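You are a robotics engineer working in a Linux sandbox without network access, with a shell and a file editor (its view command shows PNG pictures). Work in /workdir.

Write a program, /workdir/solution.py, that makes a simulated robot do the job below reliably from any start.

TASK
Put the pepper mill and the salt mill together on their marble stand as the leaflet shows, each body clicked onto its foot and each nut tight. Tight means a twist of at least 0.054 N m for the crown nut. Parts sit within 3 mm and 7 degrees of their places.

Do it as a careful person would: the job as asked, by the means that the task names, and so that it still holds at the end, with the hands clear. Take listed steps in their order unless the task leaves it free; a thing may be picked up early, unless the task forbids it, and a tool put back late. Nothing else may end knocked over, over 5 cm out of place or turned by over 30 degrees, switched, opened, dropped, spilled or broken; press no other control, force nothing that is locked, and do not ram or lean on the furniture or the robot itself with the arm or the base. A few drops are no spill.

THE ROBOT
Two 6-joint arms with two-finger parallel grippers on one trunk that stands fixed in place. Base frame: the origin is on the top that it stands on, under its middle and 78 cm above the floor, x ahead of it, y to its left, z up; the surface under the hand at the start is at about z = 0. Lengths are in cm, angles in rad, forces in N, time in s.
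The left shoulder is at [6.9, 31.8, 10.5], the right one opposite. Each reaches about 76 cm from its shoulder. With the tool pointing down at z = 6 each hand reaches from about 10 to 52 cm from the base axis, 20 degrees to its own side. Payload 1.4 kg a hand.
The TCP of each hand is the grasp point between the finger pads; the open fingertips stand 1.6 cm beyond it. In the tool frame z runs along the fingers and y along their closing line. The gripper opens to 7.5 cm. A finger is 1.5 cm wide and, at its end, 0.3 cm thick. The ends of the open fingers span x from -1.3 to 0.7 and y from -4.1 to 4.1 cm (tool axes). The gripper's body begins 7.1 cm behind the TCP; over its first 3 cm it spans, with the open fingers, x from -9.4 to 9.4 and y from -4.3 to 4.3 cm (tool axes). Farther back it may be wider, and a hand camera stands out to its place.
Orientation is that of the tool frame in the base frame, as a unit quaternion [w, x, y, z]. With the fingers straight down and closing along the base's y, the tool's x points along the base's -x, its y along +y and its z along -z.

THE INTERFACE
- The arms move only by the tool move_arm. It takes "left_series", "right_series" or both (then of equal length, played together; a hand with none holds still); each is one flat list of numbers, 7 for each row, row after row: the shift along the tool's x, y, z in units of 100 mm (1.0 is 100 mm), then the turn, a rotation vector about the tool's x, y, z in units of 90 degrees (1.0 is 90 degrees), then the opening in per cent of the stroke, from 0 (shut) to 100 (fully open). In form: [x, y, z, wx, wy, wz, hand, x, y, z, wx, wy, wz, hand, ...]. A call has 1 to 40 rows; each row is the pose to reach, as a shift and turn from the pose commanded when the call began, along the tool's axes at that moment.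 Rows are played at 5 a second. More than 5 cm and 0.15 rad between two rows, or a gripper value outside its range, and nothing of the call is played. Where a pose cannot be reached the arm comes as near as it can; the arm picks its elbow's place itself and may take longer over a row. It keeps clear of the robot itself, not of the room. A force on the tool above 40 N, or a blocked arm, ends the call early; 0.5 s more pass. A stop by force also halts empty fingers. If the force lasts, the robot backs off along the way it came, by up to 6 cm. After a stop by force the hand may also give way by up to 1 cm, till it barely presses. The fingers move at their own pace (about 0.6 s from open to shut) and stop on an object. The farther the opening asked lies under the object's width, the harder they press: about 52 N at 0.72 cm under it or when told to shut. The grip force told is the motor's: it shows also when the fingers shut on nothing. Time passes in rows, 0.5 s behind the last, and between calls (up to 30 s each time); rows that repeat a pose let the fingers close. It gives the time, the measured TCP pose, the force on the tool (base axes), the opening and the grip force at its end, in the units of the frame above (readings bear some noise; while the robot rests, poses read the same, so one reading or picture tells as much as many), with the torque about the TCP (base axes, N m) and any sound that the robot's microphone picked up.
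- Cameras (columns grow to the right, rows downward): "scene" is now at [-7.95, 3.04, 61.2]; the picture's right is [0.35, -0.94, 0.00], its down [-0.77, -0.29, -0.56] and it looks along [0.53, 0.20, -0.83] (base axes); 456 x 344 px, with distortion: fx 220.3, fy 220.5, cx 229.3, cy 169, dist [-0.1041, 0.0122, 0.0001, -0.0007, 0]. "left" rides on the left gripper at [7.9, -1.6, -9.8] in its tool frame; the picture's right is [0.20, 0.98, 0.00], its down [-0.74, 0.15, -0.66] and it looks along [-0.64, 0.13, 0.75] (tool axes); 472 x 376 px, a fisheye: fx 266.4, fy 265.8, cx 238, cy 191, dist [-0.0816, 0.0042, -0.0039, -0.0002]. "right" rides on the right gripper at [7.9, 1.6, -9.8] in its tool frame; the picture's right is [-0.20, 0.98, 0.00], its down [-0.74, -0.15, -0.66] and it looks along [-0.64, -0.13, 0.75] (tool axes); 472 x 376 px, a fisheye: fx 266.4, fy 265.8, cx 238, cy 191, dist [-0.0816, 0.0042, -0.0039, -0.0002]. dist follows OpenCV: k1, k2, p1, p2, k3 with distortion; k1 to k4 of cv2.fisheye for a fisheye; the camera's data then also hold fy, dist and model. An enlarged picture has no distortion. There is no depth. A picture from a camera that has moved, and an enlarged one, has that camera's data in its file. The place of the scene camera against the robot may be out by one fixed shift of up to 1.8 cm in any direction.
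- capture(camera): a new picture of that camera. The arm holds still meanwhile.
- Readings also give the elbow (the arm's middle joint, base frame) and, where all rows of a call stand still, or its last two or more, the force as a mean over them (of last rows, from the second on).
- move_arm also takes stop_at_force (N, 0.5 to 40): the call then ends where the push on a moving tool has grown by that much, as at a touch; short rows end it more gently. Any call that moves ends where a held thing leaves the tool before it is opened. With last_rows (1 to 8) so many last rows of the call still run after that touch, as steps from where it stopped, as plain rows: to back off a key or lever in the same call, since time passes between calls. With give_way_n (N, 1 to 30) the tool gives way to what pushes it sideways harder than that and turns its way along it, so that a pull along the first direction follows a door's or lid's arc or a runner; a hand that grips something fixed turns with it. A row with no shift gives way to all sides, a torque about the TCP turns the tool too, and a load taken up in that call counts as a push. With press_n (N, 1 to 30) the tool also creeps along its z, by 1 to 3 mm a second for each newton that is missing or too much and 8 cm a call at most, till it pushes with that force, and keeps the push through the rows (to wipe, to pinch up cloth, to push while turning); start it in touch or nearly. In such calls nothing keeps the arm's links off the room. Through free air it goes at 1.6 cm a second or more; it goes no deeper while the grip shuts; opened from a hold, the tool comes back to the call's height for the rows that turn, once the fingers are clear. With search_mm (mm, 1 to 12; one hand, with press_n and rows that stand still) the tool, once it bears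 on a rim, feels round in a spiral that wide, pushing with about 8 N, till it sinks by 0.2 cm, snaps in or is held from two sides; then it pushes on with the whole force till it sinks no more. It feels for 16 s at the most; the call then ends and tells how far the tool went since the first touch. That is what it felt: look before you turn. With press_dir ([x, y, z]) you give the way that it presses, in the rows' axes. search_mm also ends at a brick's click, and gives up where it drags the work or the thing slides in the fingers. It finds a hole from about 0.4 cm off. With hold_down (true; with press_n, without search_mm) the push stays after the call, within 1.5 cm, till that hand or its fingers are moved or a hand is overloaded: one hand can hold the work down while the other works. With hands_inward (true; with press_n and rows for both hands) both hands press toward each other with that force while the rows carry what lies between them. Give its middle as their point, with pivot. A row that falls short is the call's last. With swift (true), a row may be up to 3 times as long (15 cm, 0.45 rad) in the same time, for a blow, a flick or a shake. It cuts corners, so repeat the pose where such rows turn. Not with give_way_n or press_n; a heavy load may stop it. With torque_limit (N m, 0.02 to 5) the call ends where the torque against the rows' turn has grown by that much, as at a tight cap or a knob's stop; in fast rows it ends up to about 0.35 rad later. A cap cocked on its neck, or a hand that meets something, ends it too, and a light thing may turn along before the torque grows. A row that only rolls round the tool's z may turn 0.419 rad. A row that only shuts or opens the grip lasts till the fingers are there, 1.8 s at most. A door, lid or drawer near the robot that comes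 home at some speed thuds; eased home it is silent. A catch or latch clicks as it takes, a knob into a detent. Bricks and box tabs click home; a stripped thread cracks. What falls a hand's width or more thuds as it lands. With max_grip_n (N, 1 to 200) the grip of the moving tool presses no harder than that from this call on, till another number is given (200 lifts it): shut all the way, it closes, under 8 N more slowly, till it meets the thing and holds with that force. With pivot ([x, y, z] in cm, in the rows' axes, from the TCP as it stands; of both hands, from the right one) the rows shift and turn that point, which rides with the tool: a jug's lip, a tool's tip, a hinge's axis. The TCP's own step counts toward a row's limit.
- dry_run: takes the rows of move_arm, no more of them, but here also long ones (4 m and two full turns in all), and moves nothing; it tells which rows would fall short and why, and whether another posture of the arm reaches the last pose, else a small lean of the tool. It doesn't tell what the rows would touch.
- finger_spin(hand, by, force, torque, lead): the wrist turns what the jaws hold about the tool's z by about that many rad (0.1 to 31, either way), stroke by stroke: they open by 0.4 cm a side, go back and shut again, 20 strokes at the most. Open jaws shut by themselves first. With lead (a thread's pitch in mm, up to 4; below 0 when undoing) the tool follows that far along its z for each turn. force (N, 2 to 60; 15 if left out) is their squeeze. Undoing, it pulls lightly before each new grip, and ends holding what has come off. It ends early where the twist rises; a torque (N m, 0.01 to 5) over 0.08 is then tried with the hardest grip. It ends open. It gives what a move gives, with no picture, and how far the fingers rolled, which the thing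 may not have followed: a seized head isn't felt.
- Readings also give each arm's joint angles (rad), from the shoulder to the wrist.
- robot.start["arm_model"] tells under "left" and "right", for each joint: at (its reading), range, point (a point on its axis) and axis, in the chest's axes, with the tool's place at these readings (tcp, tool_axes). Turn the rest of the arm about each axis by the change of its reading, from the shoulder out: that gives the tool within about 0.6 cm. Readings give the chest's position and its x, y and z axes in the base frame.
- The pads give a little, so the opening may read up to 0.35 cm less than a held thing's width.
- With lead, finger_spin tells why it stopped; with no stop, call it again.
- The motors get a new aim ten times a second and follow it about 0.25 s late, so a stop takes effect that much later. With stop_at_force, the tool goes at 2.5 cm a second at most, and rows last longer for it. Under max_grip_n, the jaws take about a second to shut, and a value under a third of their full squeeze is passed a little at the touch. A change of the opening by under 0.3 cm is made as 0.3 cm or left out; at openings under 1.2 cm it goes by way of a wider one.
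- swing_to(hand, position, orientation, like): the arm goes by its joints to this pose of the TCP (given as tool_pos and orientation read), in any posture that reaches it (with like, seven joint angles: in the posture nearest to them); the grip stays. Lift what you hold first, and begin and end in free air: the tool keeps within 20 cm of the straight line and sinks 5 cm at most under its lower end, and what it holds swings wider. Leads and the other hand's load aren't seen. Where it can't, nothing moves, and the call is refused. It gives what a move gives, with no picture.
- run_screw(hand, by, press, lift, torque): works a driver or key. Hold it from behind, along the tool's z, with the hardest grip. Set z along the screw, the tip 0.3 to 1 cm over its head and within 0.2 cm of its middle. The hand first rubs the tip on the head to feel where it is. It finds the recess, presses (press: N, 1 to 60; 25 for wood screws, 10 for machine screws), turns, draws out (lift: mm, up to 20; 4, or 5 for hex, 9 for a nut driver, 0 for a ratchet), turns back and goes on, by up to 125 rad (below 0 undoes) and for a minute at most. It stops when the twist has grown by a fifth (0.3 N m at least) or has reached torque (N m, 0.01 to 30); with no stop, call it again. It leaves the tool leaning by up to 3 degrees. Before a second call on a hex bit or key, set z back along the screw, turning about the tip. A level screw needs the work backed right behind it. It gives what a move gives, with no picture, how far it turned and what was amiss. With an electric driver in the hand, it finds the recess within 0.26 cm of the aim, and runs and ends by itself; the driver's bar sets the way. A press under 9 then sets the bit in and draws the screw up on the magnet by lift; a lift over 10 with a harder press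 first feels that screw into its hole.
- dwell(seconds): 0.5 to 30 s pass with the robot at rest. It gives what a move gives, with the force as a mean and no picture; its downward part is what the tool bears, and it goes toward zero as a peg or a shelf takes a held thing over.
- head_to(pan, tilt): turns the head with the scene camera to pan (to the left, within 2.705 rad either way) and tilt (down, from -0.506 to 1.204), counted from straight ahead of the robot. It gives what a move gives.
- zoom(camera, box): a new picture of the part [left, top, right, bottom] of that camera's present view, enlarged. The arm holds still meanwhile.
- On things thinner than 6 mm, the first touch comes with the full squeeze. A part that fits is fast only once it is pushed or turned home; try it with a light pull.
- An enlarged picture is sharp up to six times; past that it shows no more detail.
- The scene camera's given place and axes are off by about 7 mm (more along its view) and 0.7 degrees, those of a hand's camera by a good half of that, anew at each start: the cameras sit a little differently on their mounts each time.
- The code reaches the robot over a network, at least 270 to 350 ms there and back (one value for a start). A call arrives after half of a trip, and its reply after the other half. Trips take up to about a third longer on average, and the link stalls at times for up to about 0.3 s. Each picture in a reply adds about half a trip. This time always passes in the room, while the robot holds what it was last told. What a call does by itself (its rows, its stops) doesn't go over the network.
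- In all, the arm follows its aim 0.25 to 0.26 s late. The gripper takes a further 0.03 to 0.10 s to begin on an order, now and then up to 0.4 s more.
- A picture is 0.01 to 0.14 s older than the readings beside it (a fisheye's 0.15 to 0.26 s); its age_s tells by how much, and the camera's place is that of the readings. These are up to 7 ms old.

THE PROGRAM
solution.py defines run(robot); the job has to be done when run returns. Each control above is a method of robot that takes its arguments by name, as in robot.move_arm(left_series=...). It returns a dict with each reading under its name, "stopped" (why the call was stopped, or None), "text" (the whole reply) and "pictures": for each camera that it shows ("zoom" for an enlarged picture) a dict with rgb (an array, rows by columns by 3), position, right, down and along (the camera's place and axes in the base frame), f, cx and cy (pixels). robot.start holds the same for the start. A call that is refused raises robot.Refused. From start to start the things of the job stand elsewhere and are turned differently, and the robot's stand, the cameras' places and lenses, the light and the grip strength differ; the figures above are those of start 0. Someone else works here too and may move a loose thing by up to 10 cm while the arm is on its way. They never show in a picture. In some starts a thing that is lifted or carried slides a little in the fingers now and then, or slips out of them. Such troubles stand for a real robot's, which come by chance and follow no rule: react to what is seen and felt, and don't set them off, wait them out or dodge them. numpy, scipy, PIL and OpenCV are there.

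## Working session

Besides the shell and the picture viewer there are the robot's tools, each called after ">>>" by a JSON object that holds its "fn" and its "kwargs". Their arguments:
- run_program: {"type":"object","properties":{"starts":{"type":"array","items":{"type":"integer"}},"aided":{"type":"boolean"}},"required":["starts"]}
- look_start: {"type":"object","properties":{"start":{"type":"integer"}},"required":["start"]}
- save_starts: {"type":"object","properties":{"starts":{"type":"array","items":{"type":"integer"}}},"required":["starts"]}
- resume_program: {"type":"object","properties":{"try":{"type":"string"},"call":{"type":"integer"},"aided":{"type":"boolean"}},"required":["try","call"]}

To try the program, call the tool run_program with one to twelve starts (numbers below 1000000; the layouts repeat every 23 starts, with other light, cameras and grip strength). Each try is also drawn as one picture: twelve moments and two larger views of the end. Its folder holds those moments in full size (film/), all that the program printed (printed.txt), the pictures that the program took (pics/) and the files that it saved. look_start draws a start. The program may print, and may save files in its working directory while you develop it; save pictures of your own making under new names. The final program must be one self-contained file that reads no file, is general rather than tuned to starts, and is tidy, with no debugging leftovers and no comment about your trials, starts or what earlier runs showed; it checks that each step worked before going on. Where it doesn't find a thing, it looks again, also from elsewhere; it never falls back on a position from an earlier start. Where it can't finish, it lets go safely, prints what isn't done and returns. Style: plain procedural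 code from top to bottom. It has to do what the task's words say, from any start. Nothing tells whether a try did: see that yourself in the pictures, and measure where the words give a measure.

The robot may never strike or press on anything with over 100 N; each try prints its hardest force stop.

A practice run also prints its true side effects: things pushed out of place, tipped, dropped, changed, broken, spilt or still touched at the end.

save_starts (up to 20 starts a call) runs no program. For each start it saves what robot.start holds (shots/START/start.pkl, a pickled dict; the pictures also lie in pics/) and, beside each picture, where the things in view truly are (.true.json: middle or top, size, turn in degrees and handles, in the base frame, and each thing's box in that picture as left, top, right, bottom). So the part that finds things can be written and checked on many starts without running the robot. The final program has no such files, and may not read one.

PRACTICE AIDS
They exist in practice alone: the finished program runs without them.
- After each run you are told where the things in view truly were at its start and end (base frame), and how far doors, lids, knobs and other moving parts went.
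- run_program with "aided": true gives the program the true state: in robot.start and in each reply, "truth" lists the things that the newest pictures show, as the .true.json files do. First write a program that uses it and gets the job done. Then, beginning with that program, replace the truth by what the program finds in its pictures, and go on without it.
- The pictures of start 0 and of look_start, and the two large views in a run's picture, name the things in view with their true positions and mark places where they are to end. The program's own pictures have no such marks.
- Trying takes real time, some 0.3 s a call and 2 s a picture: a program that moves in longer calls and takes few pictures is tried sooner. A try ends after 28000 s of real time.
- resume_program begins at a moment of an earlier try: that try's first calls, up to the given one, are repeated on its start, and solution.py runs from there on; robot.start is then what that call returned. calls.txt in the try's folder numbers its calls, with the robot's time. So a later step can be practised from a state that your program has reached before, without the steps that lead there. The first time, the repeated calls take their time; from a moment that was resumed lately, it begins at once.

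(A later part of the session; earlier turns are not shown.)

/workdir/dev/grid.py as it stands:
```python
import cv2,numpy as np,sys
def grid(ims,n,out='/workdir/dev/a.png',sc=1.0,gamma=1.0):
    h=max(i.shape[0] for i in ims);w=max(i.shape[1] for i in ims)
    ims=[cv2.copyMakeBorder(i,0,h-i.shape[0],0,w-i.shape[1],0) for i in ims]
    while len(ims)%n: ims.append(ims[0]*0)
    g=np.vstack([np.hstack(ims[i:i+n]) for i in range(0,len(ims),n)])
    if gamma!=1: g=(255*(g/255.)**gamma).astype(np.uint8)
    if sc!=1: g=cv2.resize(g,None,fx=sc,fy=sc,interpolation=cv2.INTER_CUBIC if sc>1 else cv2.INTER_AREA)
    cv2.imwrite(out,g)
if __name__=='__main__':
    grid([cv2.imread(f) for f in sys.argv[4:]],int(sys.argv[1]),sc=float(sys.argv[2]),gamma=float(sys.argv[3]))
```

```bash
cd /workdir && cat src/4_survey.py src/5_parts.py
```

```text
# ---------------------------------------------------------------- calibration

def bearing(point):
    out = point - S.arm.points[0]
    return np.arctan2(out[1], out[0])


def lookout(heading, distance=17, z=25, tilt=27 * DEG):
    """A pose above everything on the table, looking outward from the arm's base."""
    base = S.arm.points[0]
    return (np.array([base[0] + distance * np.cos(heading), base[1] + distance * np.sin(heading), z]),
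            tool_axes(heading, tilt))


def rise_from_start():
    """Go straight up, then draw the hand in and to the left, out of the scene camera's view."""
    reset_aim()
    P, R = tool_pose()
    heading = bearing(P)
    move((P + UP * max(0, 14.5 - P[2]), R), (np.r_[P[:2], 25], tool_axes(heading, 30 * DEG)), lookout(heading))
    glide(*lookout(60 * DEG))


def calibrate_mount():
    """Find where the hand camera sits, from the outline of the open fingers."""
    for _ in range(3):
        P, R = tool_pose()
        cam = look(P + np.array([(0, -4.2, 1), (0, 4.2, 1), (-2, 0, -3)]) @ R.T, 1.5)
        guesses = [thing('fingers', P + depth * unit(P - cam.pos), R, width=S.width)
                   for depth in np.arange(-1.6, 1.7, 0.2)]
        fingers = max(guesses, key=lambda guess: snap(cam, guess, (), 1.4, cam.R))
        refine([cam], [fingers], [slack(fingers, [.5] * 3)])
        S.mount.pos = S.mount.pos - R.T @ (fingers.pos - P)
        if fingers.support > 0.62:
            return
        glide(*lookout(bearing(P) - 25 * DEG))
    raise Trouble('the fingers were not seen clearly')


def find_stand():
    """Search the scene camera's picture for the stand, at any place and turn."""
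    lens = S.lens['scene']
    z = BLOCK_THICK + STAND_THICK
    ahead = lens.pos + lens.R[:, 2] * (z - lens.pos[2]) / lens.R[2, 2]
    for middle in [ahead + offset for offset in ([0, 0, 0], [0, 25, 0], [0, -25, 0], [20, 0, 0])]:
        cam = look(middle, 32, 'scene')
        guesses = []
        shifts = grid(24, 0.6)
        for yaw in np.arange(0, 180, 6) * DEG:
            scores = match(cam, outline(cam, thing('stand', middle, rot(UP * yaw)), spacing=6), shifts, 0.8)
            guesses.append((scores.max(), middle + shifts[scores.argmax()], yaw))
        for _, pos, yaw in sorted(guesses, key=lambda g: -g[0])[:3]:
            close = look(pos, 12, 'scene')
            stands = [thing('stand', pos, rot(UP * (yaw + flip))) for flip in (0, np.pi)]
            for stand in stands:
                snap(close, stand, (), 2.0)
                refine([close], [stand], [slack(stand, [1, 1, 1], [.01, .01, .1])])
            stand = max(stands, key=lambda s: s.support)
            if stand.support > 0.55:
                pos = close.pos + (stand.pos - close.pos) * (z - close.pos[2]) / (stand.pos - close.pos)[2]
                S.stand = thing('stand', pos, rot(UP * np.arctan2(stand.R[1, 0], stand.R[0, 0])))
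                return stand.pos
    raise Trouble('the marble stand was not found')


def sight_stand(reach, others=()):
    """Measure the hand camera's pose against the stand and refit the arm's errors to all such sights."""
    corners = S.stand.pos + np.array([(x, y, 0) for x in (-4.6, 4.6) for y in (-9, 9)]) @ S.stand.R.T
    cam = look(corners, 0.7 + reach)
    best = None
    for yaw in np.array([0, -4, 4, -8, 8][:5 if reach > 2 else 1]) * DEG:
        stand = thing('stand', S.stand.pos, rot(UP * yaw) @ S.stand.R)
        snap(cam, stand, others, reach)
        spread = refine([cam], [stand], [slack(stand, [reach] * 3, [.03 * reach] * 3)], others,
                        (12, 10, 8, 6, 4, 3, 2.5))
        if best is None or stand.support > best[0].support:
            best = stand, spread
        if stand.support > 0.75:
            break
    stand, spread = best
    if stand.support < 0.55:
        return False
    doubt = spread + np.diag([.04] * 3 + [.002] * 3) ** 2
    S.sights.append((S.q, (stand.pos - cam.pos) @ cam.R, cam.R.T @ stand.R, np.linalg.inv(np.linalg.cholesky(doubt))))
    fit_errors()
    return True


def fit_errors():
    def misses(x):
        errors, pos, R = x[:-4] * ERROR_SPREAD, x[-4:-1], rot(UP * x[-1])
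        out = [x[:-4], [(pos[2] - BLOCK_THICK - STAND_THICK) / 0.5]]
        for q, seen_pos, seen_R, whiten in S.sights:
            eye, axes = hand_camera_pose(q, errors)
            out.append(whiten @ np.r_[eye + axes @ seen_pos - pos, rotvec(axes @ seen_R @ R.T)])
        return np.concatenate(out)

    x = np.r_[S.errors / ERROR_SPREAD, S.stand.pos, np.arctan2(S.stand.R[1, 0], S.stand.R[0, 0])]
    miss = misses(x)
    J = np.array([(misses(x + 1e-3 * e) - miss) / 1e-3 for e in np.eye(len(x))]).T
    for step in range(8):
        weight = 1 / np.sqrt(1 + (miss / 2) ** 2 * (step > 1))
        x = x - np.linalg.solve(J.T @ (J * weight[:, None]), J.T @ (weight * miss))
        miss = misses(x)
    S.errors, S.stand.pos, S.stand.R = x[:-4] * ERROR_SPREAD, x[-4:-1], rot(UP * x[-1])


def calibrate_arm():
    """Look at the stand from several postures, the low ones last."""
    S.sights = []
    for turn, side, back, z, tilt in ((0, 0, 13, 25, 27), (40, 0, 6, 22, 30), (0, 8, 9, 23, 38), (-40, 0, 6, 22, 30),
                                      (0, -7, 9, 22, 20), (25, 0, 7, 14, 8), (-20, 0, 6, 14, 38), (0, 0, 3, 22, 22)):
        heading = bearing(S.stand.pos)
        P = S.stand.pos + rot(UP * (heading + turn * DEG)) @ [-back, side, 0]
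        move((np.r_[P[:2], z], tool_axes(heading + turn * DEG, tilt * DEG)))
        sight_stand(4.0 if len(S.sights) < 1 else 2.0 if len(S.sights) < 3 else 1.2)
    if len(S.sights) < 5:
        raise Trouble('the stand was not seen well enough to calibrate the arm')


def get_ready(robot):
    S.robot, S.parts, S.holders, S.held = robot, {}, [], None
    learn_arm(robot.start)
    S.lens = {camera: camera_of(robot.start['pictures'][camera]) for camera in ('left', 'scene')}
    P, R = chain(S.q)[:2]
    S.mount = thing('mount', (S.lens['left'].pos - P) @ R, R.T @ S.lens['left'].R)
    rise_from_start()
    calibrate_mount()
    seen = find_stand()
    glide(*lookout(30 * DEG))
    calibrate_arm()
    S.lens['scene'].pos = S.lens['scene'].pos + S.stand.pos - seen


# ---------------------------------------------------------------- finding the parts

def colours_at(cam, X, others):
    """Logarithms of red/green, green/blue and blue at those of the points that the camera sees."""
    X = X[in_frame(cam, project(cam, X)) & ~hidden_by_hand(cam, X)]
    for other in others:
        X = X[~hidden_by_turned(other, X, cam.pos)]
    if not len(X):
        return np.zeros((0, 3))
    r, g, b = np.log(sample(cam.rgb, project(cam, X)[None])[0] + 8.0).T
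    return np.c_[r - g, g - b, b]


def circle(part, r, h, count=24):
    angle = np.arange(count) * 2 * np.pi / count
    return on_axis(part, h) + r * np.c_[np.cos(angle), np.sin(angle)] @ part.R[:, :2].T


def appearance(cams, part, others):
    """How much of the ground round a part is board, and the part's colour against that ground."""
    ground, colours = [], []
    r, h = {'shaft': (0.6, 2.2), 'ring': (1.45, 1.9)}.get(part.kind, (0.7 * radius(part.kind), 0.6 * height(part.kind)))
    for cam in cams:
        around = colours_at(cam, circle(part, footprint(part.kind) + 0.6, 0), others + [part])
        on_board = (np.abs(around[:, :2] - S.board_colour) < [0.14, 0.22]).all(1)
        own = colours_at(cam, circle(part, r, h), others)
        ground += list(on_board)
        if len(own) > 8 and on_board.sum() > 2:
            colours.append(np.median(own, axis=0) - np.median(around[on_board], axis=0))
    return (np.mean(ground), np.median(colours, axis=0)) if colours else (0.0, np.zeros(3))


def mills_for(kind, colour):
    """The mills that a part of this colour may belong to."""
    wood = ['salt'] if colour[0] < -0.4 else ['pepper'] if colour[0] > 0.17 and colour[1] > 0.05 else []
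    if kind in WOODEN:
        return wood
    if wood or colour[1] > (0.08 if kind == 'ring' else -0.08):
        return []
    if kind in ('ring', 'shaft'):
        return ['salt' if colour[2] > 0.2 else 'pepper']
    return list(MILLS)


def footprint(kind):
    return radius('holder' if kind == 'shaft' else kind)


def with_holder(part):
    """A part on the board together with what it stands in."""
    if part.kind != 'shaft':
        return [part]
    return [part, thing('holder', np.r_[on_axis(part, 1.2)[:2], board_z()])]


def seen_score(cams, part, others, shifts, grain):
    """Match of a part's outline in all pictures that show it, for each shift."""
    total, views = np.zeros(len(shifts)), 0.6
    centres = on_axis(part, min(height(part.kind) / 2, 2)) + shifts
    for cam in cams:
        seen = in_frame(cam, project(cam, centres), 8) & ~hidden_by_hand(cam, centres)
        for other in others:
            seen &= ~hidden_by_turned(other, centres, cam.pos)
        if seen.any():
            edges = np.vstack([outline(cam, piece, with_holder(part), 3, False) for piece in with_holder(part)])
            edges = edges[edges[:, 2] < board_z() + 5] if part.kind == 'shaft' else edges
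            total = total + seen * match(cam, edges, shifts, grain)
            views = views + seen
    return total / views


def has_room(pos, kind, others):
    on_stand = np.abs((pos - S.stand.pos) @ S.stand.R)[..., :2] < np.add(STAND_HALF, footprint(kind) - 0.6)
    free = ~on_stand.all(-1)
    for other in others:
        free = free & (flat_distance(pos, other.pos) > footprint(kind) + footprint(other.kind) - 0.6)
    return free


def candidates(cams, kind, others):
    """Places on the board that look like this kind of part, the likeliest first."""
    grain = 0.2 if radius(kind) < 1.2 else 0.3
    shifts, found = grid(3, grain), []
    for tile in np.r_[S.stand.pos[:2], board_z()] + grid(42, 6):
        if 12 < flat_distance(tile, S.arm.points[0]) < 54:
            scores = seen_score(cams, thing(kind, tile), [], shifts, grain) * has_room(tile + shifts, kind, others)
            for _ in range(3):
                best = scores.argmax()
                found.append((scores[best], tile + shifts[best]))
                scores[flat_distance(shifts, shifts[best]) < 1.5] = 0
    parts = []
    for score, pos in sorted(found, key=lambda f: -f[0]):
        if score < 0.12 or len(parts) > 9:
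            break
        part = thing(kind, pos)
        ground, part.colour = appearance(cams, part, others)
        if ground > 0.45 and mills_for(kind, part.colour):
            shifts = grid(0.6, 0.1)
            scores = seen_score(cams, part, others, shifts, 0.15)
            part.pos, part.score = pos + shifts[scores.argmax()], scores.max() * min(1, ground / 0.7)
            parts.append(part)
    return sorted(parts, key=lambda p: -p.score)


def find_lean(cams, shaft, others, reach):
    """Turn a shaft about its lower end to where its rod is seen."""
    leans, pivot = grid(reach, reach / 14), on_axis(shaft, 1.0)
    scores = np.zeros(len(leans))
    for cam in cams:
        edges = outline(cam, shaft, others, 2)
        for h in np.arange(4, 14, 1.5):
            piece = edges[np.abs((edges[:, :3] - shaft.pos) @ shaft.R[:, 2] - h) < 0.75]
            scores += match(cam, piece, leans * (h - 1), max(0.08, reach / 14 * h))
    best = leans[(scores * (1 - 0.1 * (leans ** 2).sum(1) / reach ** 2)).argmax()]
    shaft.R = swing(shaft.R[:, 2], unit(shaft.R[:, 2] + best)) @ shaft.R
    shaft.pos = pivot - shaft.R[:, 2]


def study_shaft(shaft):
    """Look at a shaft from two sides, since it may lean in its holder."""
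    holder, cams = shaft.holder, []
    for turn in np.array([-30, 30]) * np.sign(bearing(shaft.pos) - bearing(tool_pose()[0])) * DEG:
        heading = bearing(shaft.pos) + turn
        glide(*raised(shaft.pos + rot(UP * heading) @ [-9, 0, 0], tool_axes(heading, 23 * DEG), 23))
        cam = look([shaft.pos, on_axis(shaft, 14)], 3.5)
        cam.pos -= best_shift(cam, [holder, thing('cone', shaft.pos)], things(shaft), 1.8, cam.R)[0]
        cams.append(cam)
    find_lean(cams, shaft, things(), 0.28)
    refine(cams, [shaft, holder], [slack(shaft, [.05] * 3, [.05, .05, 0], about=on_axis(shaft, 1)),
                                   *[slack(cam, [.2] * 3) for cam in cams]], things())


def things(but=None):
    """Everything that stands on the board or the stand."""
    return [t for t in [*S.parts.values(), *S.holders] if t is not but and t is not S.held]


def survey():
    """Look over the whole board and find the parts that are still loose."""
    S.parts = {key: part for key, part in S.parts.items() if part.fitted}
    S.holders = [part.holder for part in S.parts.values() if part.kind == 'shaft']
    cams = []
    for turn in np.arange(-48, 61, 18) * DEG:
        glide(*lookout(bearing(S.stand.pos) + turn, 16, 22.5, 21 * DEG))
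        eye, axes = hand_camera_pose()
        cams.append(look(eye + axes @ [0, -4, 30], 15))
    before = S.stand.pos + box((-6, -7, -8), range(-8, 9), [-STAND_THICK]) @ S.stand.R.T
    S.board_colour = np.median(np.vstack([colours_at(cam, before, things()) for cam in cams]), axis=0)[:2]
    for kind in ('body', 'foot', 'head', 'ring', 'shaft', 'spring', 'nut'):
        if all((mill, kind) in S.parts for mill in MILLS):
            continue
        for part in candidates(cams, kind, things()):
            mills = [mill for mill in mills_for(kind, part.colour) if (mill, kind) not in S.parts]
            if mills and has_room(part.pos, kind, things()):
                part.mill, part.fitted = mills[0], False
                S.parts[part.mill, kind] = part
                if kind == 'shaft':
                    part.holder = with_holder(part)[1]
                    S.holders.append(part.holder)
    S.area = half_spaces(np.array([t.pos[:2] for t in things()] + [S.stand.pos[:2] + k for k in np.eye(2)]))
    for shaft in [part for part in S.parts.values() if part.kind == 'shaft' and not part.fitted]:
        study_shaft(shaft)
```

```bash
cd /workdir && cat src/6_moves.py src/7_pick.py
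```

```text
# ---------------------------------------------------------------- moving among the parts

def surface(part):
    """Points on a turned part, about 0.8 cm apart."""
    profile = PROFILE[part.kind]
    section = np.vstack([np.linspace(a, b, int(np.linalg.norm(b - a) / 0.8) + 1, endpoint=False)
                         for a, b in zip(profile, np.roll(profile, -1, 0))])
    return np.vstack([circle(part, r, h, int(8 * r) + 3) for r, h in section])


def obstacles(*but):
    top = S.stand.pos + box(np.linspace(-4.6, 4.6, 10), np.linspace(-9, 9, 19), [0]) @ S.stand.R.T
    return np.vstack([top] + [surface(t) for t in things() if not any(t is b for b in but)])


def clearance(poses, opening, cloud, held=None):
    """Least distance of the hand and what it holds from the cloud of points and from the board."""
    pieces = hand_pieces(opening)
    rear = np.vstack(pieces[4:])
    if held is not None:
        inside = thing(held.kind, *held.hold)
        pieces.append(np.vstack([circle(inside, radius(held.kind), h, 10) for h in (0, height(held.kind))]))
    pieces, gap = [half_spaces(piece) for piece in pieces], np.inf
    for P, R in poses:
        X = (cloud[flat_distance(cloud, P) < 20] - P) @ R
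        gap = min([gap, (rear @ R[2]).min() + P[2] - board_z()]
                  + [(X @ planes[:, :3].T + planes[:, 3]).max(1).min(initial=np.inf) for planes in pieces])
    return gap


def raised(P, R, z):
    """The pose lifted to at least z, and leaning outward as far as the arm needs to reach it."""
    if z <= P[2]:
        return P, R
    P, outward = np.r_[P[:2], z], rot(UP * bearing(P)) @ [0, -1, 0]
    for more in np.arange(0, 46, 5) * DEG:
        if joint_room(posture_for(P, rot(outward * more) @ R)) > 0.04:
            return P, rot(outward * more) @ R
    raise Trouble('a pose is out of reach')


def travel(P, R, opening=None):
    """Go up, across and down to a pose, at the lowest height that clears everything."""
    ends, cloud, best = [S.q, reachable_posture(P, R)], obstacles(), (-np.inf, None)
    opening = S.opening if opening is None else opening
    width = S.width if S.held else max(opening, S.width)
    needed = min(1.8, clearance([tool_pose(q) for q in ends], width, cloud, S.held) - 0.1)
    for z in np.arange(max(tool_pose()[0][2], P[2]), 33, 1.5):
        try:
            rise, fall = ([q] + postures_along(q, [raised(*tool_pose(q), z)], 3.2) for q in ends)
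        except Trouble:
            continue
        postures = rise[1:] + postures_between(rise[-1], fall[-1]) + fall[-2::-1]
        gap = clearance([tool_pose(q) for q in postures], width, cloud, S.held)
        best = max(best, (gap, postures), key=lambda b: b[0])
        if gap >= needed:
            break
    if best[0] < min(needed, 0.5):
        raise Trouble('there is no free way for the hand')
    play(aims_along(best[1]), [opening] * len(best[1]))


def shoulder_arc(about):
    """How the point `about` (tool frame) moves for each rad of the shoulder."""
    P, R = chain(S.q)[:2]
    return jacobian(S.q, P + R @ about)[:3, 1]


def miss_below(goal, about):
    """By how much the shoulder's arc would carry the point `about` past the goal."""
    P, R = tool_pose()
    miss, arc = goal - P - R @ about, shoulder_arc(about)
    return (miss - arc * miss[2] / arc[2])[:2]


def trim(goal, about, tolerance):
    """Aim the shoulder's arc at the goal. The wrist is rocked less and less, which overcomes its friction."""
    bias = np.zeros(3)
    for _ in range(2):
        miss = miss_below(goal, about)
        P, R = chain(S.q)[:2]
        J, arc = jacobian(S.q, P + R @ about)[:, 3:], shoulder_arc(about)
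        A = np.vstack([J[:2] - np.outer(arc[:2] / arc[2], J[2]), 2.5 * J[3:]])
        wrist = S.q[3:] + np.linalg.lstsq(A, np.r_[miss, 0, 0, 0], rcond=None)[0]
        play([np.r_[(S.q - DROOP)[:3], wrist + bias + swing_size * FRICTION[3:]]
              for swing_size in np.repeat([1.4, -1.3, 1.15, -1.0, 0.85, -0.6, 0], 2)[:-1]])
        if np.linalg.norm(miss_below(goal, about)) < tolerance:
            return
        bias += 0.6 * (wrist - S.q[3:])


def dip(depth, about):
    """Lower the hand by the shoulder alone; friction holds the other joints."""
    turn, rest = -depth / shoulder_arc(about)[2], S.q - DROOP
    count = int(abs(depth) / 0.2) + 2
    play([rest + np.eye(6)[1] * (turn * u + np.sign(turn) * FRICTION[1]) for u in np.linspace(0, 1, count)])


def pushing(force, about):
    """The change of aim that makes the point `about` push with this force (N)."""
    P, R = chain(S.q)[:2]
    return jacobian(S.q, P + R @ about)[:3].T @ force / 100 / STIFFNESS


# ---------------------------------------------------------------- picking up

# Height of the fingertips on the part, its width there, opening to come with, squeeze (N), tilts (degrees).
GRIP = {
    'foot': SimpleNamespace(h=0.65, width=5.0, opening=6.8, force=20, tilts=(18, 24, 30)),
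    'shaft': SimpleNamespace(h=7.0, width=0.6, opening=4.0, force=25, tilts=(35, 40)),
    'ring': SimpleNamespace(h=1.6, width=3.2, opening=5.0, force=20, tilts=(42, 39)),
    'spring': SimpleNamespace(h=1.6, width=1.16, opening=3.0, force=8, tilts=(36, 40)),
    'body': SimpleNamespace(h=3.4, width=4.5, opening=7.0, force=45, tilts=(32, 36)),
    'head': SimpleNamespace(h=0.8, width=5.05, opening=7.0, force=20, tilts=(25, 30)),
    'nut': SimpleNamespace(h=0.4, width=1.68, opening=3.4, force=12, tilts=(24, 28)),
}


def grasp_pose(part, heading, tilt):
    R = swing(UP, part.R[:, 2]) @ tool_axes(heading, tilt)
    return on_axis(part, GRIP[part.kind].h) - R @ TIP, R


def hover_pose(part, heading, tilt):
    """Just above the part, or just before a shaft."""
    P, R = grasp_pose(part, heading, tilt)
    if part.kind == 'shaft':
        return P + rot(UP * heading) @ [-3.5, 0, 2.5], R
    return P + UP * (height(part.kind) - GRIP[part.kind].h + 1.3), R


def overhang(P, R):
    """How far the hand stands out over the surroundings, beyond the area of the parts."""
    palm = P + box((-9.5, 1.3), (-5.5, 5.5), [-7]) @ R.T
    return max(0, (palm[:, :2] @ S.area[:, :2].T + S.area[:, 2]).max() - 5)


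def share_seen(eye, part, others):
    X = circle(part, radius(part.kind), 0.3, 12)
    return 1 - np.any([X[:, 0] > np.inf] + [hidden_by_turned(other, X, eye) for other in others], axis=0).mean()


def heading_merit(mill, heading):
    """At a mill the hand should point outward, yet crosswise to the scene camera's view."""
    view = unit((seat(mill) - S.lens['scene'].pos) * [1, 1, 0])
    return 2 * min(abs(np.cross(view, rot(UP * heading)[:, 0])[2]), 0.8) - 0.8 * (heading - bearing(seat(mill))) ** 2


def plan_grasp(part):
    """The heading and tilt with the most room and a free view."""
    grip, cloud, plans = GRIP[part.kind], obstacles(part), []
    for rank, tilt in enumerate(np.array(grip.tilts) * DEG):
        for turn in np.arange(-84, 85, 12) * DEG:
            heading = bearing(part.pos) + turn
            hover, (P, R) = hover_pose(part, heading, tilt), grasp_pose(part, heading, tilt)
            poses = [hover, ((hover[0] + P) / 2, R), (P, R), (P + 3 * UP, R)]
            room = min(joint_room(posture_for(*pose)) for pose in poses)
            if room > 0.04:
                gap = clearance(poses, grip.opening, cloud)
                view = share_seen(hover[0] + R @ S.mount.pos, part, things(part))
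                merit = min(gap, 2.2) + 5 * min(room, 0.2) + view - 0.3 * (abs(turn) + rank + overhang(P, R))
                if part.kind == 'shaft':
                    merit += max(heading_merit(part.mill, heading + k) for k in np.arange(-2, 3) * np.pi / 2)
                plans.append((merit - 10 * (gap < 0.2), heading, tilt))
    if not plans or max(plans)[0] < -5:
        raise Trouble(f'there is no room to grip {name(part)}')
    return max(plans)[1:]


def sight_loose(part, reach):
    """Measure a loose part afresh with the hand camera. Tells whether it is there."""
    cam = look([part.pos, on_axis(part, height(part.kind))], radius(part.kind) + 0.5 + reach)
    if part.kind == 'shaft':
        shift = best_shift(cam, [part.holder, part], things(), reach, np.eye(3))[0]
        part.pos, part.holder.pos = part.pos + shift, part.holder.pos + shift
        find_lean([cam], part, things(), 0.04)
        refine([cam], [part, part.holder], [slack(part, [.2, .2, .1], [.02, .02, 0]),
                                            slack(part.holder, [.2, .2, .1])], things())
    else:
        snap(cam, part, things(), reach)
        refine([cam], [part], [slack(part, [.3, .3, .2])], things(), (14, 10, 7, 5, 4, 3, 2.5))
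    return part.support > 0.45


def hold(part):
    """Note where the part now sits in the hand."""
    P, R = tool_pose()
    part.hold = (part.pos - P) @ R, R.T @ part.R


def gripped(part):
    return 0.6 * GRIP[part.kind].width < S.width < GRIP[part.kind].width + 0.6


def off_grip(part):
    P, R = tool_pose()
    return on_axis(part, GRIP[part.kind].h) - P - R @ TIP


def pick(part):
    grip = GRIP[part.kind]
    heading, tilt = plan_grasp(part)
    travel(*hover_pose(part, heading, tilt), grip.opening)
    if not sight_loose(part, 2.0):
        raise Trouble(f'{name(part)} is not where it was')
    move(hover_pose(part, heading, tilt), grasp_pose(part, heading, tilt), step=1.5)
    for _ in range(3):
        if not sight_loose(part, 0.6):
            raise Trouble(f'{name(part)} is not between the fingers')
        if np.linalg.norm(off_grip(part)) < 0.4:
            break
        move(grasp_pose(part, heading, tilt))
    if np.linalg.norm(miss_below(on_axis(part, grip.h), TIP)) > 0.12:
        trim(on_axis(part, grip.h), TIP, 0.1)
    if abs(off_grip(part)[2]) > 0.1:
        dip(-off_grip(part)[2], TIP)
    set_jaws(0, max_grip_n=grip.force)
    if not gripped(part):
        raise Trouble(f'{name(part)} was not gripped')
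    hold(part)
    part.hold[0][1] -= (part.hold[0] + grip.h * part.hold[1][:, 2])[1]
    S.held = part
    P, R = part.home = tool_pose()
    move((P + 3.5 * part.R[:, 2], R), step=1.2)
```

```bash
cd /workdir && cat src/8_fit.py
```

```text
# ---------------------------------------------------------------- putting on

# Levels are heights of a part's lower end over the stand's top.
LEVEL = {'foot': 0, 'shaft': -0.8, 'ring': 0.4, 'spring': 1.9, 'body': 1.3, 'head': 8.9, 'nut': 12.2}
ROD_TOP = LEVEL['shaft'] + height('shaft')
THREAD_START, PITCH = 12.8, 0.14
# Narrow places on a part's way down: their level, how far it goes in, and how well it must be aimed.
GATES = {
    'foot': [(0.4, 0.4, 0.1)],
    'shaft': [(0.0, 0.8, 0.08)],
    'ring': [(1.9, 0.6, 0.09)],
    'spring': [(ROD_TOP, 0.6, 0.09)],
    'body': [(1.9, 0.4, 0.12)],
    'head': [(ROD_TOP, 0.6, 0.09), (9.5, 0.6, 0.18)],
    'nut': [(ROD_TOP, ROD_TOP - THREAD_START, 0.08)],
}
# Where to feel for a gate, as (ahead, left) of where it is seen.
FEELS = [(0, 0), (0, 0), (-.13, 0), (.13, 0), (0, .12), (0, -.12), (-.26, 0), (.26, 0)]


def carried(part):
    """Update the held part's pose from the hand's."""
    P, R = tool_pose()
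    part.pos, part.R = P + R @ part.hold[0], R @ part.hold[1]


def pose_holding(part, pos, R):
    """The tool pose nearest to R that has the held part upright with its lower end at pos."""
    R = swing(R @ part.hold[1][:, 2], UP) @ R
    return pos - R @ part.hold[0], R


def heading_of(R):
    return np.arctan2(-R[1, 0], -R[0, 0])


def stack(mill):
    return [part for (owner, _), part in S.parts.items() if owner == mill and part.fitted]


def level_of(part):
    return part.pos[2] - S.stand.pos[2]


def on_mill(mill, level):
    return seat(mill) + level * UP


def suppose_at(part, level):
    part.pos, part.R = on_mill(part.mill, level), np.eye(3)


def arrival_level(part):
    return (ROD_TOP if S.parts[part.mill, 'shaft'].fitted else 1.2) + 1.7


def room_at(part, poses):
    """Room to the joints' limits and to everything but the part's own mill."""
    room = min(joint_room(posture_for(*pose)) for pose in poses)
    return room, clearance(poses, GRIP[part.kind].opening, obstacles(part, *stack(part.mill)))


def plan_fitting(part):
    """Tool axes for putting a part on its mill. A shaft's square peg is kept square to the stand."""
    R, plans = tool_pose()[1], []
    turns = bearing(seat(part.mill)) - heading_of(R) + np.arange(-60, 61, 10) * DEG
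    if part.kind == 'shaft':
        peg = S.stand.R.T @ R @ part.hold[1][:, 0]
        turns = np.arange(-2, 3) * np.pi / 2 - np.arctan2(peg[1], peg[0])
    for turn in turns:
        poses = [pose_holding(part, on_mill(part.mill, level), rot(UP * turn) @ R)
                 for level in np.linspace(arrival_level(part), LEVEL[part.kind] + 0.5, 4)]
        room, gap = room_at(part, poses)
        if room > 0.02 and gap > 0.2:
            merit = min(gap, 2) + 10 * min(room, 0.12) + heading_merit(part.mill, heading_of(poses[0][1]))
            plans.append((merit, poses[0][1]))
    if not plans:
        raise Trouble(f'the {part.mill} mill is out of reach')
    return max(plans, key=lambda plan: plan[0])[1]


def visible_stack(part):
    """What is on the part's mill already and can be seen, each set to its proper place."""
    fixed = [t for t in stack(part.mill) if t is not part]
    for t in fixed:
        suppose_at(t, LEVEL[t.kind])
    covered = ('ring', 'spring') if any(t.kind == 'body' for t in fixed) else ()
    return [t for t in fixed if t.kind not in covered]


def swivelled(part, cams, others):
    """Other poses that a part may have taken by swivelling between the fingertips."""
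    if part.kind == 'shaft':
        guess = copy(part)
        find_lean(cams, guess, others, 0.25)
        return [guess]
    grip, closing = on_axis(part, GRIP[part.kind].h), tool_pose()[1][:, 1]
    turns = [rot(closing * angle * DEG) for angle in (-9, 9) if part.kind != 'spring']
    return [copy(part, pos=grip + turn @ (part.pos - grip), R=turn @ part.R) for turn in turns]


def locate(part, cams, reach):
    """Fit a part, its mill and the hand camera's pose to a picture from each camera."""
    hand, scene = cams
    fixed = visible_stack(part)
    others = fixed + [t for t in things(part) if flat_distance(t.pos, seat(part.mill)) > 1]
    rods = [t for t in fixed if t.kind == 'shaft']

    def fit(guess, reach):
        guess.score = snap(cams, guess, others, reach, ray_axes(hand, on_axis(guess, 1)), 1.5 * reach)
        grip = on_axis(guess, GRIP[part.kind].h)
        refine(cams, [guess] + fixed + [S.stand],
               [slack([guess], grip, 0.15, [.03, .1, .03], tool_pose()[1]),
                slack([hand, guess] if part is S.held else [hand], grip, 0.2, 0.006), slack([scene], grip, 0.03),
                *[slack([t], t.pos, [.06, .06, .02], np.array([.015, .015, 0]) * (t.kind == 'shaft')) for t in fixed]],
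               others)
        return guess

    for rod in rods:
        find_lean([scene], rod, others + [part], 0.035)
    shift = best_shift([hand], fixed + [S.stand], others + [part], reach + 0.2, ray_axes(hand, part.pos))[0]
    hand.pos = hand.pos - shift
    first = fit(copy(part, pos=part.pos - shift * (part is S.held), held=part is S.held), reach)
    best = first
    if first.support < 0.86:
        rivals = [fit(guess, 0.4) for guess in swivelled(first, cams, others)]
        best = fit(max([first] + rivals, key=lambda guess: guess.support + 0.04 * (guess is first)), 0.1)
    part.pos, part.R, part.support, part.score = best.pos, best.R, best.support, best.score
    R = hand.R @ S.mount.R.T
    part.hold = (part.pos - hand.pos) @ R + S.mount.pos, R.T @ part.R
    P, R = tool_pose()
    S.drift = S.drift + part.pos - P - R @ part.hold[0]


def watch(part, reach):
    """Measure a part against its mill in both cameras."""
    if part is S.held:
        carried(part)
    below = thing('rim', on_mill(part.mill, max(0, level_of(part) - 2.2)))
    points = np.vstack([circle(part, radius(part.kind), h) for h in (0, min(height(part.kind), 9))]
                       + [circle(below, 2.9 if level_of(part) < 6 else 0.5, 0)])
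    cams = [look(points, 0.3 + reach), look(np.vstack([points, seat(part.mill)]), reach, 'scene')]
    locate(part, cams, reach)
    if part.support < 0.4:
        raise Trouble(f'{name(part)} is not seen where it should be')


def gate_point(part, level):
    shaft = S.parts[part.mill, 'shaft']
    return on_axis(shaft, height('shaft')) if level == ROD_TOP else on_mill(part.mill, level)


def line_up(part, R, level, offset, tolerance):
    """Bring the held part to just over a gate, aimed at it."""
    for _ in range(5):
        goal = gate_point(part, level) + offset
        miss = np.linalg.norm(miss_below(goal, part.hold[0]))
        if miss > 0.5 or not 0.2 < level_of(part) - level < 1.2 or lean(part) > 3 * DEG:
            move(pose_holding(part, goal + 0.8 * UP, R), step=1.5)
        elif miss < tolerance:
            return
        trim(goal, part.hold[0], 0.7 * tolerance)
        watch(part, 0.3)


def free_turn(part, R, most):
    """How far, up to `most`, the hand can turn about the mill with the part."""
    for turn in most * np.linspace(1, 0, 10):
        room, gap = room_at(part, [pose_holding(part, part.pos, rot(UP * turn * u) @ R) for u in (0.5, 1)])
        if room > 0.05 and gap > 0.7:
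            break
    return turn


def twirl(part, R, most):
    """Turn the held part to and fro under a light push, so that it finds its way in."""
    turns = [free_turn(part, R, most), free_turn(part, R, -most), 0]
    poses = [pose_holding(part, part.pos, rot(UP * turn) @ R) for turn in turns]
    postures = postures_along(S.q, poses, 1.0, part.hold[0])
    push = pushing(-4 * UP, part.hold[0])
    play([aim + push for aim in aims_along(postures)])


def pass_gate(part, R, level, depth, tolerance):
    """Feed the held part through a narrow place; where it catches, lift it and feel round."""
    if level_of(part) > level + 2.5:
        move(pose_holding(part, on_mill(part.mill, level + 1.5), R), step=1.2)
        watch(part, 0.4)
    for attempt, feel in enumerate(FEELS):
        line_up(part, R, level, rot(UP * heading_of(R))[:, :2] @ feel, tolerance)
        for push in range(3):
            if push < 2:
                dip(level_of(part) - level + depth + 0.15 + 0.3 * push, part.hold[0])
            else:
                twirl(part, R, (20 + 25 * (attempt > 0) * (part.kind == 'shaft')) * DEG)
            watch(part, 0.3)
            if level_of(part) < level - 0.55 * depth and flat_distance(part.pos, gate_point(part, level)) < 0.45:
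                return
        dip(level_of(part) - level - 0.7, part.hold[0])
        watch(part, 0.3)
    raise Trouble(f'{name(part)} does not go in')


def click_home(body):
    """Push the body down, harder and harder, until its catch snaps."""
    rest = S.q - DROOP
    for force in range(10, 39, 4):
        told = play([rest + pushing(-force * UP, body.hold[0])] * 3)
        if 'snap' in told or 'click' in told:
            body.clicked = True
            break
    play([rest] * 2)


def screw_down(nut, R):
    """Turn the nut down stroke by stroke until it is tight and the fingers slide on it."""
    grip, about = GRIP['nut'], nut.hold[0].copy()
    R = pose_holding(nut, nut.pos, rot(UP * (bearing(nut.pos) - heading_of(R))) @ R)[1]
    first, last = free_turn(nut, R, 57 * DEG), free_turn(nut, R, -57 * DEG)
    centre, levels = nut.pos.copy(), []

    def sweep(turn, drop, opening):
        axes = rot(UP * turn) @ R
        aims = aims_along(postures_along(S.q, [(centre - drop * UP - axes @ about, axes)], 1.0, about, 0.18))
        play([S.aim] + aims, [opening] * (len(aims) + 1))

    sweep(last, 0.2, 0)
    S.held = None
    for stroke in range(30):
        sweep(first, 0, grip.opening)
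        sweep(last, 0.1, 0)
        if not gripped(nut):
            raise Trouble(f'{name(nut)} is not between the fingers')
        twist = (S.aim - S.q)[5] * STIFFNESS[5]
        centre[2] = max(centre[2] - PITCH * (first - last) / (2 * np.pi), S.stand.pos[2] + LEVEL['nut'])
        say('stroke', stroke, round(twist, 3), S.width, DEV.last['left_wrist_torque'], DEV.last['left_wrist_force'])
        if stroke % 3 == 2:
            watch(nut, 0.3)
            levels.append(level_of(nut))
            if len(levels) > 2 and levels[-3] - levels[-1] < 0.06 and levels[-1] < LEVEL['nut'] + 0.3:
                return sweep(0, 0, grip.opening)
    raise Trouble(f'{name(nut)} does not come tight')


def let_go(part):
    S.held = None
    set_jaws(min(GRIP[part.kind].width + 1.4, FULL_OPENING))
    P, R = tool_pose()
    move(raised(P - 3.5 * R[:, 2] * [1, 1, 0], R, P[2] - 3.5 * R[2, 2]), step=1.5)


def put_on(part):
    R = plan_fitting(part)
    travel(*pose_holding(part, on_mill(part.mill, arrival_level(part)), R))
    watch(part, 0.8)
    for gate in GATES[part.kind]:
        pass_gate(part, R, *gate)
    if part.kind == 'spring':
        move(pose_holding(part, on_mill(part.mill, LEVEL['spring'] + 1.3), R), step=1.2)
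    elif part.kind == 'body':
        click_home(part)
    elif part.kind == 'nut':
        screw_down(part, R)
    let_go(part)
    suppose_at(part, LEVEL[part.kind])
    watch(part, 0.4)
    if abs(level_of(part) - LEVEL[part.kind]) > 0.3 or lean(part) > 5 * DEG:
        raise Trouble(f'{name(part)} does not sit in its place')
    if part.kind == 'body' and not getattr(part, 'clicked', False):
        raise Trouble(f'{name(part)} has not clicked')
    suppose_at(part, LEVEL[part.kind])
    part.fitted = True


# ---------------------------------------------------------------- the job

def withdraw():
    travel(*lookout(bearing(tool_pose()[0])))


def set_back(part):
    """Take the held part off its mill and stand it where it came from."""
    carried(part)
    if flat_distance(part.pos, seat(part.mill)) < 2:
        move(pose_holding(part, on_mill(part.mill, arrival_level(part)), tool_pose()[1]), step=1.2)
    P, R = part.home
    travel(P + 3.5 * UP, R)
    move((P, R), step=0.7)
    carried(part)
    let_go(part)


def tidy_up():
    """Get the hand empty and clear of everything."""
    if S.held and gripped(S.held):
        set_back(S.held)
    elif S.opening == 0:
        S.held = None
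        set_jaws(min(S.width + 1.4, FULL_OPENING))
    withdraw()


def install(mill, kind):
    for attempt in range(4):
        try:
            if attempt or len(S.parts) < len(MILLS) * len(LEVEL):
                survey()
            if (mill, kind) not in S.parts:
                raise Trouble(f'the {mill} {kind} was not found')
            pick(S.parts[mill, kind])
            return put_on(S.parts[mill, kind])
        except Trouble as trouble:
            print(f'{trouble}; trying again')
            tidy_up()
    raise Trouble(f'the {mill} {kind} could not be fitted')


def run(robot):
    steps = [(mill, kind) for kind in LEVEL for mill in MILLS]
    try:
        get_ready(robot)
        while steps:
            install(*steps[0])
            steps.pop(0)
        withdraw()
        print('Both mills are assembled.')
    except (Trouble, robot.Refused) as trouble:
        print(f'Stopped: {trouble}. Not done:', ', '.join(' '.join(step) for step in steps))
```

```bash
cd /workdir && cat dev/hooks.py dev/t_all.py dev/mk.sh dev/mock.py dev/lib.py
```

```text
# ---- dev hooks
import pickle, time, gzip, base64, copy as pycopy, traceback
np.set_printoptions(precision=2,suppress=True,linewidth=200)
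DEV=SimpleNamespace(log=[],n=0,base=0,shots=0,t0=time.time(),last={},off=False,views=[],truth=[],known={},quiet=False,f=open('trace.txt','w'))
def say(*a): print(f"[{DEV.n+DEV.base} {DEV.last.get('time_s',0):.0f}s]",*a,flush=True,file=DEV.f)
_print=print
def print(*a,**k):
    if 'file' not in k: say('PRINT',*a)
    _print(*a,**k)
class Tap:
    def __init__(s,r): s.r=r; s.start=r.start; s.Refused=r.Refused; DEV.log.append(('start',{},dict(r.start))); DEV.last=r.start
    def __getattr__(s,n):
        def f(**k):
            try: r=getattr(s.r,n)(**k)
            except s.Refused as e:
                say('REFUSED',n,e); DEV.n+=1; DEV.log.append((n,k,str(e))); raise
            DEV.n+=1
            q=dict(r);q['pictures']={c:dict(p,rgb=cv2.imencode('.jpg',p['rgb'],[1,95])[1]) for c,p in r.get('pictures',{}).items()}
            DEV.log.append((n,k,q))
            if 'time_s' in r: DEV.last=r
            if 'truth' in r and n=='zoom':
                if DEV.truth and DEV.tt==DEV.n-1: DEV.truth=r['truth']+[t for t in DEV.truth if not any(t['name']==u['name'] and t['centre']==u['centre'] for u in r['truth'])]
                else: DEV.truth=r['truth']
                DEV.tt=DEV.n
            if r.get('stopped'): say('STOPPED',n,r['stopped'])
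            for l in r['text'].split('\n'):
                if not l.startswith(('time_s','left','right','chest','head pan')) and 'times; it has' not in l and 'stops so far' not in l: say('   TEXT',l[:300])
            return r
        return f
def dump():
    if not DEV.off: pickle.dump(DEV.log,open('log.pkl','wb'));pickle.dump(DEV.views,open('views.pkl','wb'))
def slim(c):
    d={k:pycopy.copy(v) for k,v in vars(c).items() if k not in('image','fields','rgb')};d['jpg']=cv2.imencode('.jpg',c.rgb,[1,95])[1];return SimpleNamespace(**d)
_refine=refine
def refine(cams,items,slacks,others=(),widths=(10,7,5,4,3,2.5)):
    r=_refine(cams,items,slacks,others,widths)
    for c in cams:
        if not hasattr(c,'jpg'): c.jpg=cv2.imencode('.jpg',c.rgb,[1,95])[1]
    DEV.views.append((DEV.n+DEV.base,[SimpleNamespace(**{k:v if k=='jpg' else pycopy.copy(v) for k,v in vars(c).items() if k not in('image','fields','rgb')}) for c in cams],pycopy.deepcopy((items,list(others))),DEV.truth,S.held is not None))
    return r
def checkpoint(tag):
    d={k:v for k,v in vars(S).items() if k!='robot'}
    for l in d['lens'].values(): l.rgb=l.image=None
    pickle.dump(d,open(f'ck_{DEV.n+DEV.base:04d}_{tag}.pkl','wb'))
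def restore(robot,b):
    vars(S).update(pickle.loads(gzip.decompress(base64.b64decode(b)))); S.robot=robot
def true_of(part):
    c=on_axis(part,height(part.kind)/2);ts=[t for t in DEV.truth if part.kind in t['name']]
    if not ts: return ''
    t=min(ts,key=lambda t:np.linalg.norm(c-t['centre']))
    return f"| T {t['centre']} y{t['yaw']:.0f} t{t['tilt']} L{t['foot_top_z'][0]-5.6:.1f}"
def wrap(n,after,before=None):
    f=globals()[n]
    def g(*a,**k):
        b=before(*a,**k) if before else None;r=None
        try:
            r=f(*a,**k);return r
        finally: after(b,r,*a,**k)
    globals()[n]=g
def _w0(part,reach):
    if part is S.held: carried(part)
    return part.pos.copy()
wrap('sight_loose',lambda p0,r,part,reach:say('sight',part.kind,'d',part.pos-p0,'z',round(part.pos[2]-board_z(),2),'s',round(part.support,2),'off',off_grip(part),true_of(part)),lambda part,reach:part.pos.copy())
wrap('watch',lambda p0,r,part,reach:say('watch',part.kind,'d',part.pos-p0,'L',round(level_of(part),2),'off',(part.pos-seat(part.mill))[:2],'lean',(part.R[:2,2]/DEG).round(1),'tip',(gate_point(part,ROD_TOP)-seat(part.mill))[:2] if level_of(part)>8 else '','s',round(getattr(part,'support',0),2),true_of(part)),_w0)
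wrap('trim',lambda a,r,goal,about,tolerance:say('trim',a[0],'->',miss_below(goal,about),DEV.n-a[1]),lambda goal,about,tolerance:(miss_below(goal,about),DEV.n))
wrap('dip',lambda z,r,depth,about:say('dip',round(depth,2),round(z-tool_pose()[0][2],2)),lambda *a:tool_pose()[0][2])
wrap('twirl',lambda z,r,*a:say('twirl',round(z-tool_pose()[0][2],2)),lambda *a:tool_pose()[0][2])
wrap('pick',lambda z,r,part:say('== picked',name(part),S.width,'heading',round(heading_of(tool_pose()[1])/DEG)))
wrap('plan_fitting',lambda z,R,part:say('fit heading',None if R is None else round(heading_of(R)/DEG)))
wrap('survey',lambda z,r:say('survey',len(S.parts),' '.join(f'{m[0]}{k}{(p.pos[:2]-S.stand.pos[:2]).round(1)}' for (m,k),p in S.parts.items() if not p.fitted)))
wrap('get_ready',lambda z,r,robot:say('ready',getattr(S,'stand',None) and S.stand.pos,len(getattr(S,'sights',[]))))
wrap('install',lambda z,r,m,k:None,lambda m,k:(say('#### install',m,k),checkpoint(m[0]+k)))
_run=run
def run(robot):
    try:
        if 'CK' in globals():
            tap=Tap(robot);restore(tap,CK)
            globals()['get_ready']=lambda r:None
            _i=install
            globals()['install']=lambda m,k:None if (m,k) in S.parts and S.parts[m,k].fitted else _i(m,k)
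            _run(tap)
        else: _run(Tap(robot))
    except Exception: say(traceback.format_exc());raise
    finally: say('real',round(time.time()-DEV.t0),'cpu',round(time.process_time()));dump()
#!/bin/bash
# mk.sh TEST [checkpoint.pkl]
cd /workdir; cat src/*.py dev/hooks.py > solution.py
if [ -n "$2" ]; then python3 -c "
import gzip,base64,re;print('CK=',base64.b64encode(gzip.compress(open('$2','rb').read())));print('DEV.base=',int(re.search(r'ck_(\d+)','$2').group(1)))" >> solution.py; fi
cat dev/$1.py >> solution.py; python3 -m py_compile solution.py; date
"""mock.py START.. : run the planning of src/*.py on a kinematic robot with perfect sight"""
import sys,glob,pickle,json,numpy as np,time
from types import SimpleNamespace as NS
src=''.join(open(f).read() for f in sorted(glob.glob('/workdir/src/*.py')))
T={'body':[(43.5,51.2),(43.5,15)],'foot':[(35,51.2),(26.5,15.7)],'head':[(43.5,59.4),(35,59.4)],'ring':[(26,59.7),(26.5,24.7)],'shaft':[(44.5,43.8),(35.7,15)],'spring':[(28.5,53.7),(28.5,48.2)],'nut':[(23.3,53.7),(23.3,48.2)]}
def go(n,verbose):
    g={};exec(compile(src,'src','exec'),g);m=NS(**g);S=m.S
    start=pickle.load(open(f'/workdir/shots/{n}/start.pkl','rb'))
    th=json.load(open(glob.glob(f'/workdir/shots/{n}/pics/*scene*.true.json')[0]))['things']
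    off=np.array([t['centre'][:2] for t in th if t['name']=='salt mill foot'][0])-T['foot'][1]
    class Robot:
        class Refused(Exception): pass
        t=0;w=7.5;calls=0
        def reply(s):
            q=s.q;P=m.chain(q)[0]
            return {'left_joint angles':[q[0],q[1],0,*q[2:]],'left_tool_pos':P,'left_gripper_width':s.w,'left_grip_force':10,'text':'snap','stopped':None}
        def swing_to(s,**k): s.aim=s.q.copy();return s.reply()
        def move_arm(s,left_series,**k):
            P0,R0=m.chain(s.aim)[:2];s.calls+=1;s.t+=.9
            for r in np.reshape(left_series,(-1,7)):
                a=m.joints_for(P0+R0@r[:3]*10,R0@m.rot(r[3:6]*np.pi/2),s.aim,m.chain);s.aim=a;s.t+=.2
                s.q=np.clip(s.q,a+m.DROOP-m.FRICTION,a+m.DROOP+m.FRICTION)
                s.w=max(r[6]*.075,m.GRIP[s.kind].width if hasattr(s,'kind') else 0)
            return s.reply()
    rb=Robot();rb.start=start;rb.q=np.array(start['left_joint angles'])[m.JOINTS];rb.aim=rb.q.copy()
    g['say']=lambda *a:None;g['DEV']=NS(last={'left_wrist_torque':0,'left_wrist_force':0})
    g['calibrate_mount']=lambda:None
    def find_stand():
        S.stand=m.thing('stand',[39.5+off[0],30.2+off[1],5.6]);return S.stand.pos
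    g['find_stand']=find_stand
    def sight_stand(*a): S.sights.append(0)
    g['sight_stand']=sight_stand
    g['look']=lambda *a,**k:NS(pos=np.zeros(3),R=np.eye(3))
    g['best_shift']=lambda *a:(np.zeros(3),1);g['find_lean']=lambda *a:0;g['refine']=lambda *a:0
    g['colours_at']=lambda *a:np.zeros((3,3))
    g['candidates']=lambda cams,kind,others:[m.thing(kind,[*(np.array(p)+off),3.6],colour=i) for i,p in enumerate(T[kind])]
    g['mills_for']=lambda kind,c:[m.MILLS[c]]
    def sight_loose(part,reach): rb.kind=part.kind;rb.t+=1.5;return True
    g['sight_loose']=sight_loose
    def watch(part,reach):
        rb.t+=3;part.support=1
        if part is S.held: m.carried(part)
        elif part.kind=='nut': m.suppose_at(part,12.2)
        m.hold(part)
    g['watch']=watch
    out=[]
    pg=g['plan_grasp']
    def plan_grasp(part):
        r=pg(part);h,t=r;gap=m.clearance([m.grasp_pose(part,h,t),m.hover_pose(part,h,t)],m.GRIP[part.kind].opening,m.obstacles(part))
        out.append(f'\n {part.mill[0]}{part.kind:7} turn {(h-m.bearing(part.pos))/m.DEG:4.0f} tilt {t/m.DEG:.0f} gap {gap:.1f}');return r
    g['plan_grasp']=plan_grasp
    pf=g['plan_fitting']
    def plan_fitting(part):
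        R=pf(part);ro,gap=m.room_at(part,[m.pose_holding(part,m.on_mill(part.mill,l),R) for l in np.linspace(m.arrival_level(part),m.LEVEL[part.kind]+.5,4)])
        out.append(f'| fit {m.heading_of(R)/m.DEG:4.0f} room {ro:.2f} gap {gap:.1f}');return R
    g['plan_fitting']=plan_fitting
    ft=g['free_turn']
    def free_turn(*a):
        r=ft(*a);out.append(f'ft {r/m.DEG:.0f}');return r
    g['free_turn']=free_turn
    tr=g['travel'];pl=g['play'];top=[0]
    def play(aims,*a,**k):
        top[0]=max([top[0]]+[m.chain(q)[0][2] for q in aims]);return pl(aims,*a,**k)
    g['play']=play
    def travel(*a):
        top[0]=0;tr(*a);out.append(f'z{top[0]:.0f}')
    g['travel']=travel
    t0=time.time();print(n,off,end=' ');g['run'](rb)
    if verbose: print(' '.join(out))
    print('   sim',round(rb.t),'calls',rb.calls,'cpu',round(time.time()-t0))
if __name__=='__main__':
    for n in sys.argv[1:]: go(int(n.rstrip('v')),n.endswith('v'))
import sys,glob,pickle,numpy as np,cv2,copy as pycopy
from types import SimpleNamespace as NS
exec(compile(''.join(open(f).read() for f in sorted(glob.glob('/workdir/src/*.py'))),'src','exec'),globals())
from grid import grid as montage
np.set_printoptions(precision=2,suppress=True,linewidth=200)
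def wake(c):
    c=pycopy.copy(c)
    if hasattr(c,'jpg'): c.rgb=cv2.imdecode(c.jpg,1)
    c.image=cv2.GaussianBlur(np.sqrt(c.rgb.astype(np.float32)/255+.02),(0,0),.7);c.fields={};return c
def views(run): return pickle.load(open(glob.glob(f'/workdir/runs/{run}')[0]+'/views.pkl','rb'))
def draw(cam,items,others=(),text='',size=440,around=None,dots=True):
    lo=np.zeros(2);span=cam.size.max()
    if around is not None:
        X,r=around;span=2*r*cam.focal[0]/np.linalg.norm(X-cam.pos);lo=project(cam,X)-span/2
    k=size/span;M=np.array([[k,0,-k*lo[0]],[0,k,-k*lo[1]]])
    im=cv2.warpAffine(np.ascontiguousarray((255*(cam.rgb[:,:,::-1]/255.)**0.75).astype(np.uint8)),M,(size,size),flags=cv2.INTER_CUBIC)
    for it,col in zip(items,[(0,255,0),(255,0,255),(0,255,255),(255,255,0),(0,0,255)]*9):
        if not dots: break
        for u,v in np.round((project(cam,outline(cam,it,list(items)+list(others))[:,:3])-lo)*k).astype(int):
            if 0<=u<size and 0<=v<size: im[v:v+2,u:u+2]=col
    cv2.putText(im,text,(4,16),0,0.5,(0,0,255),1);return im
```

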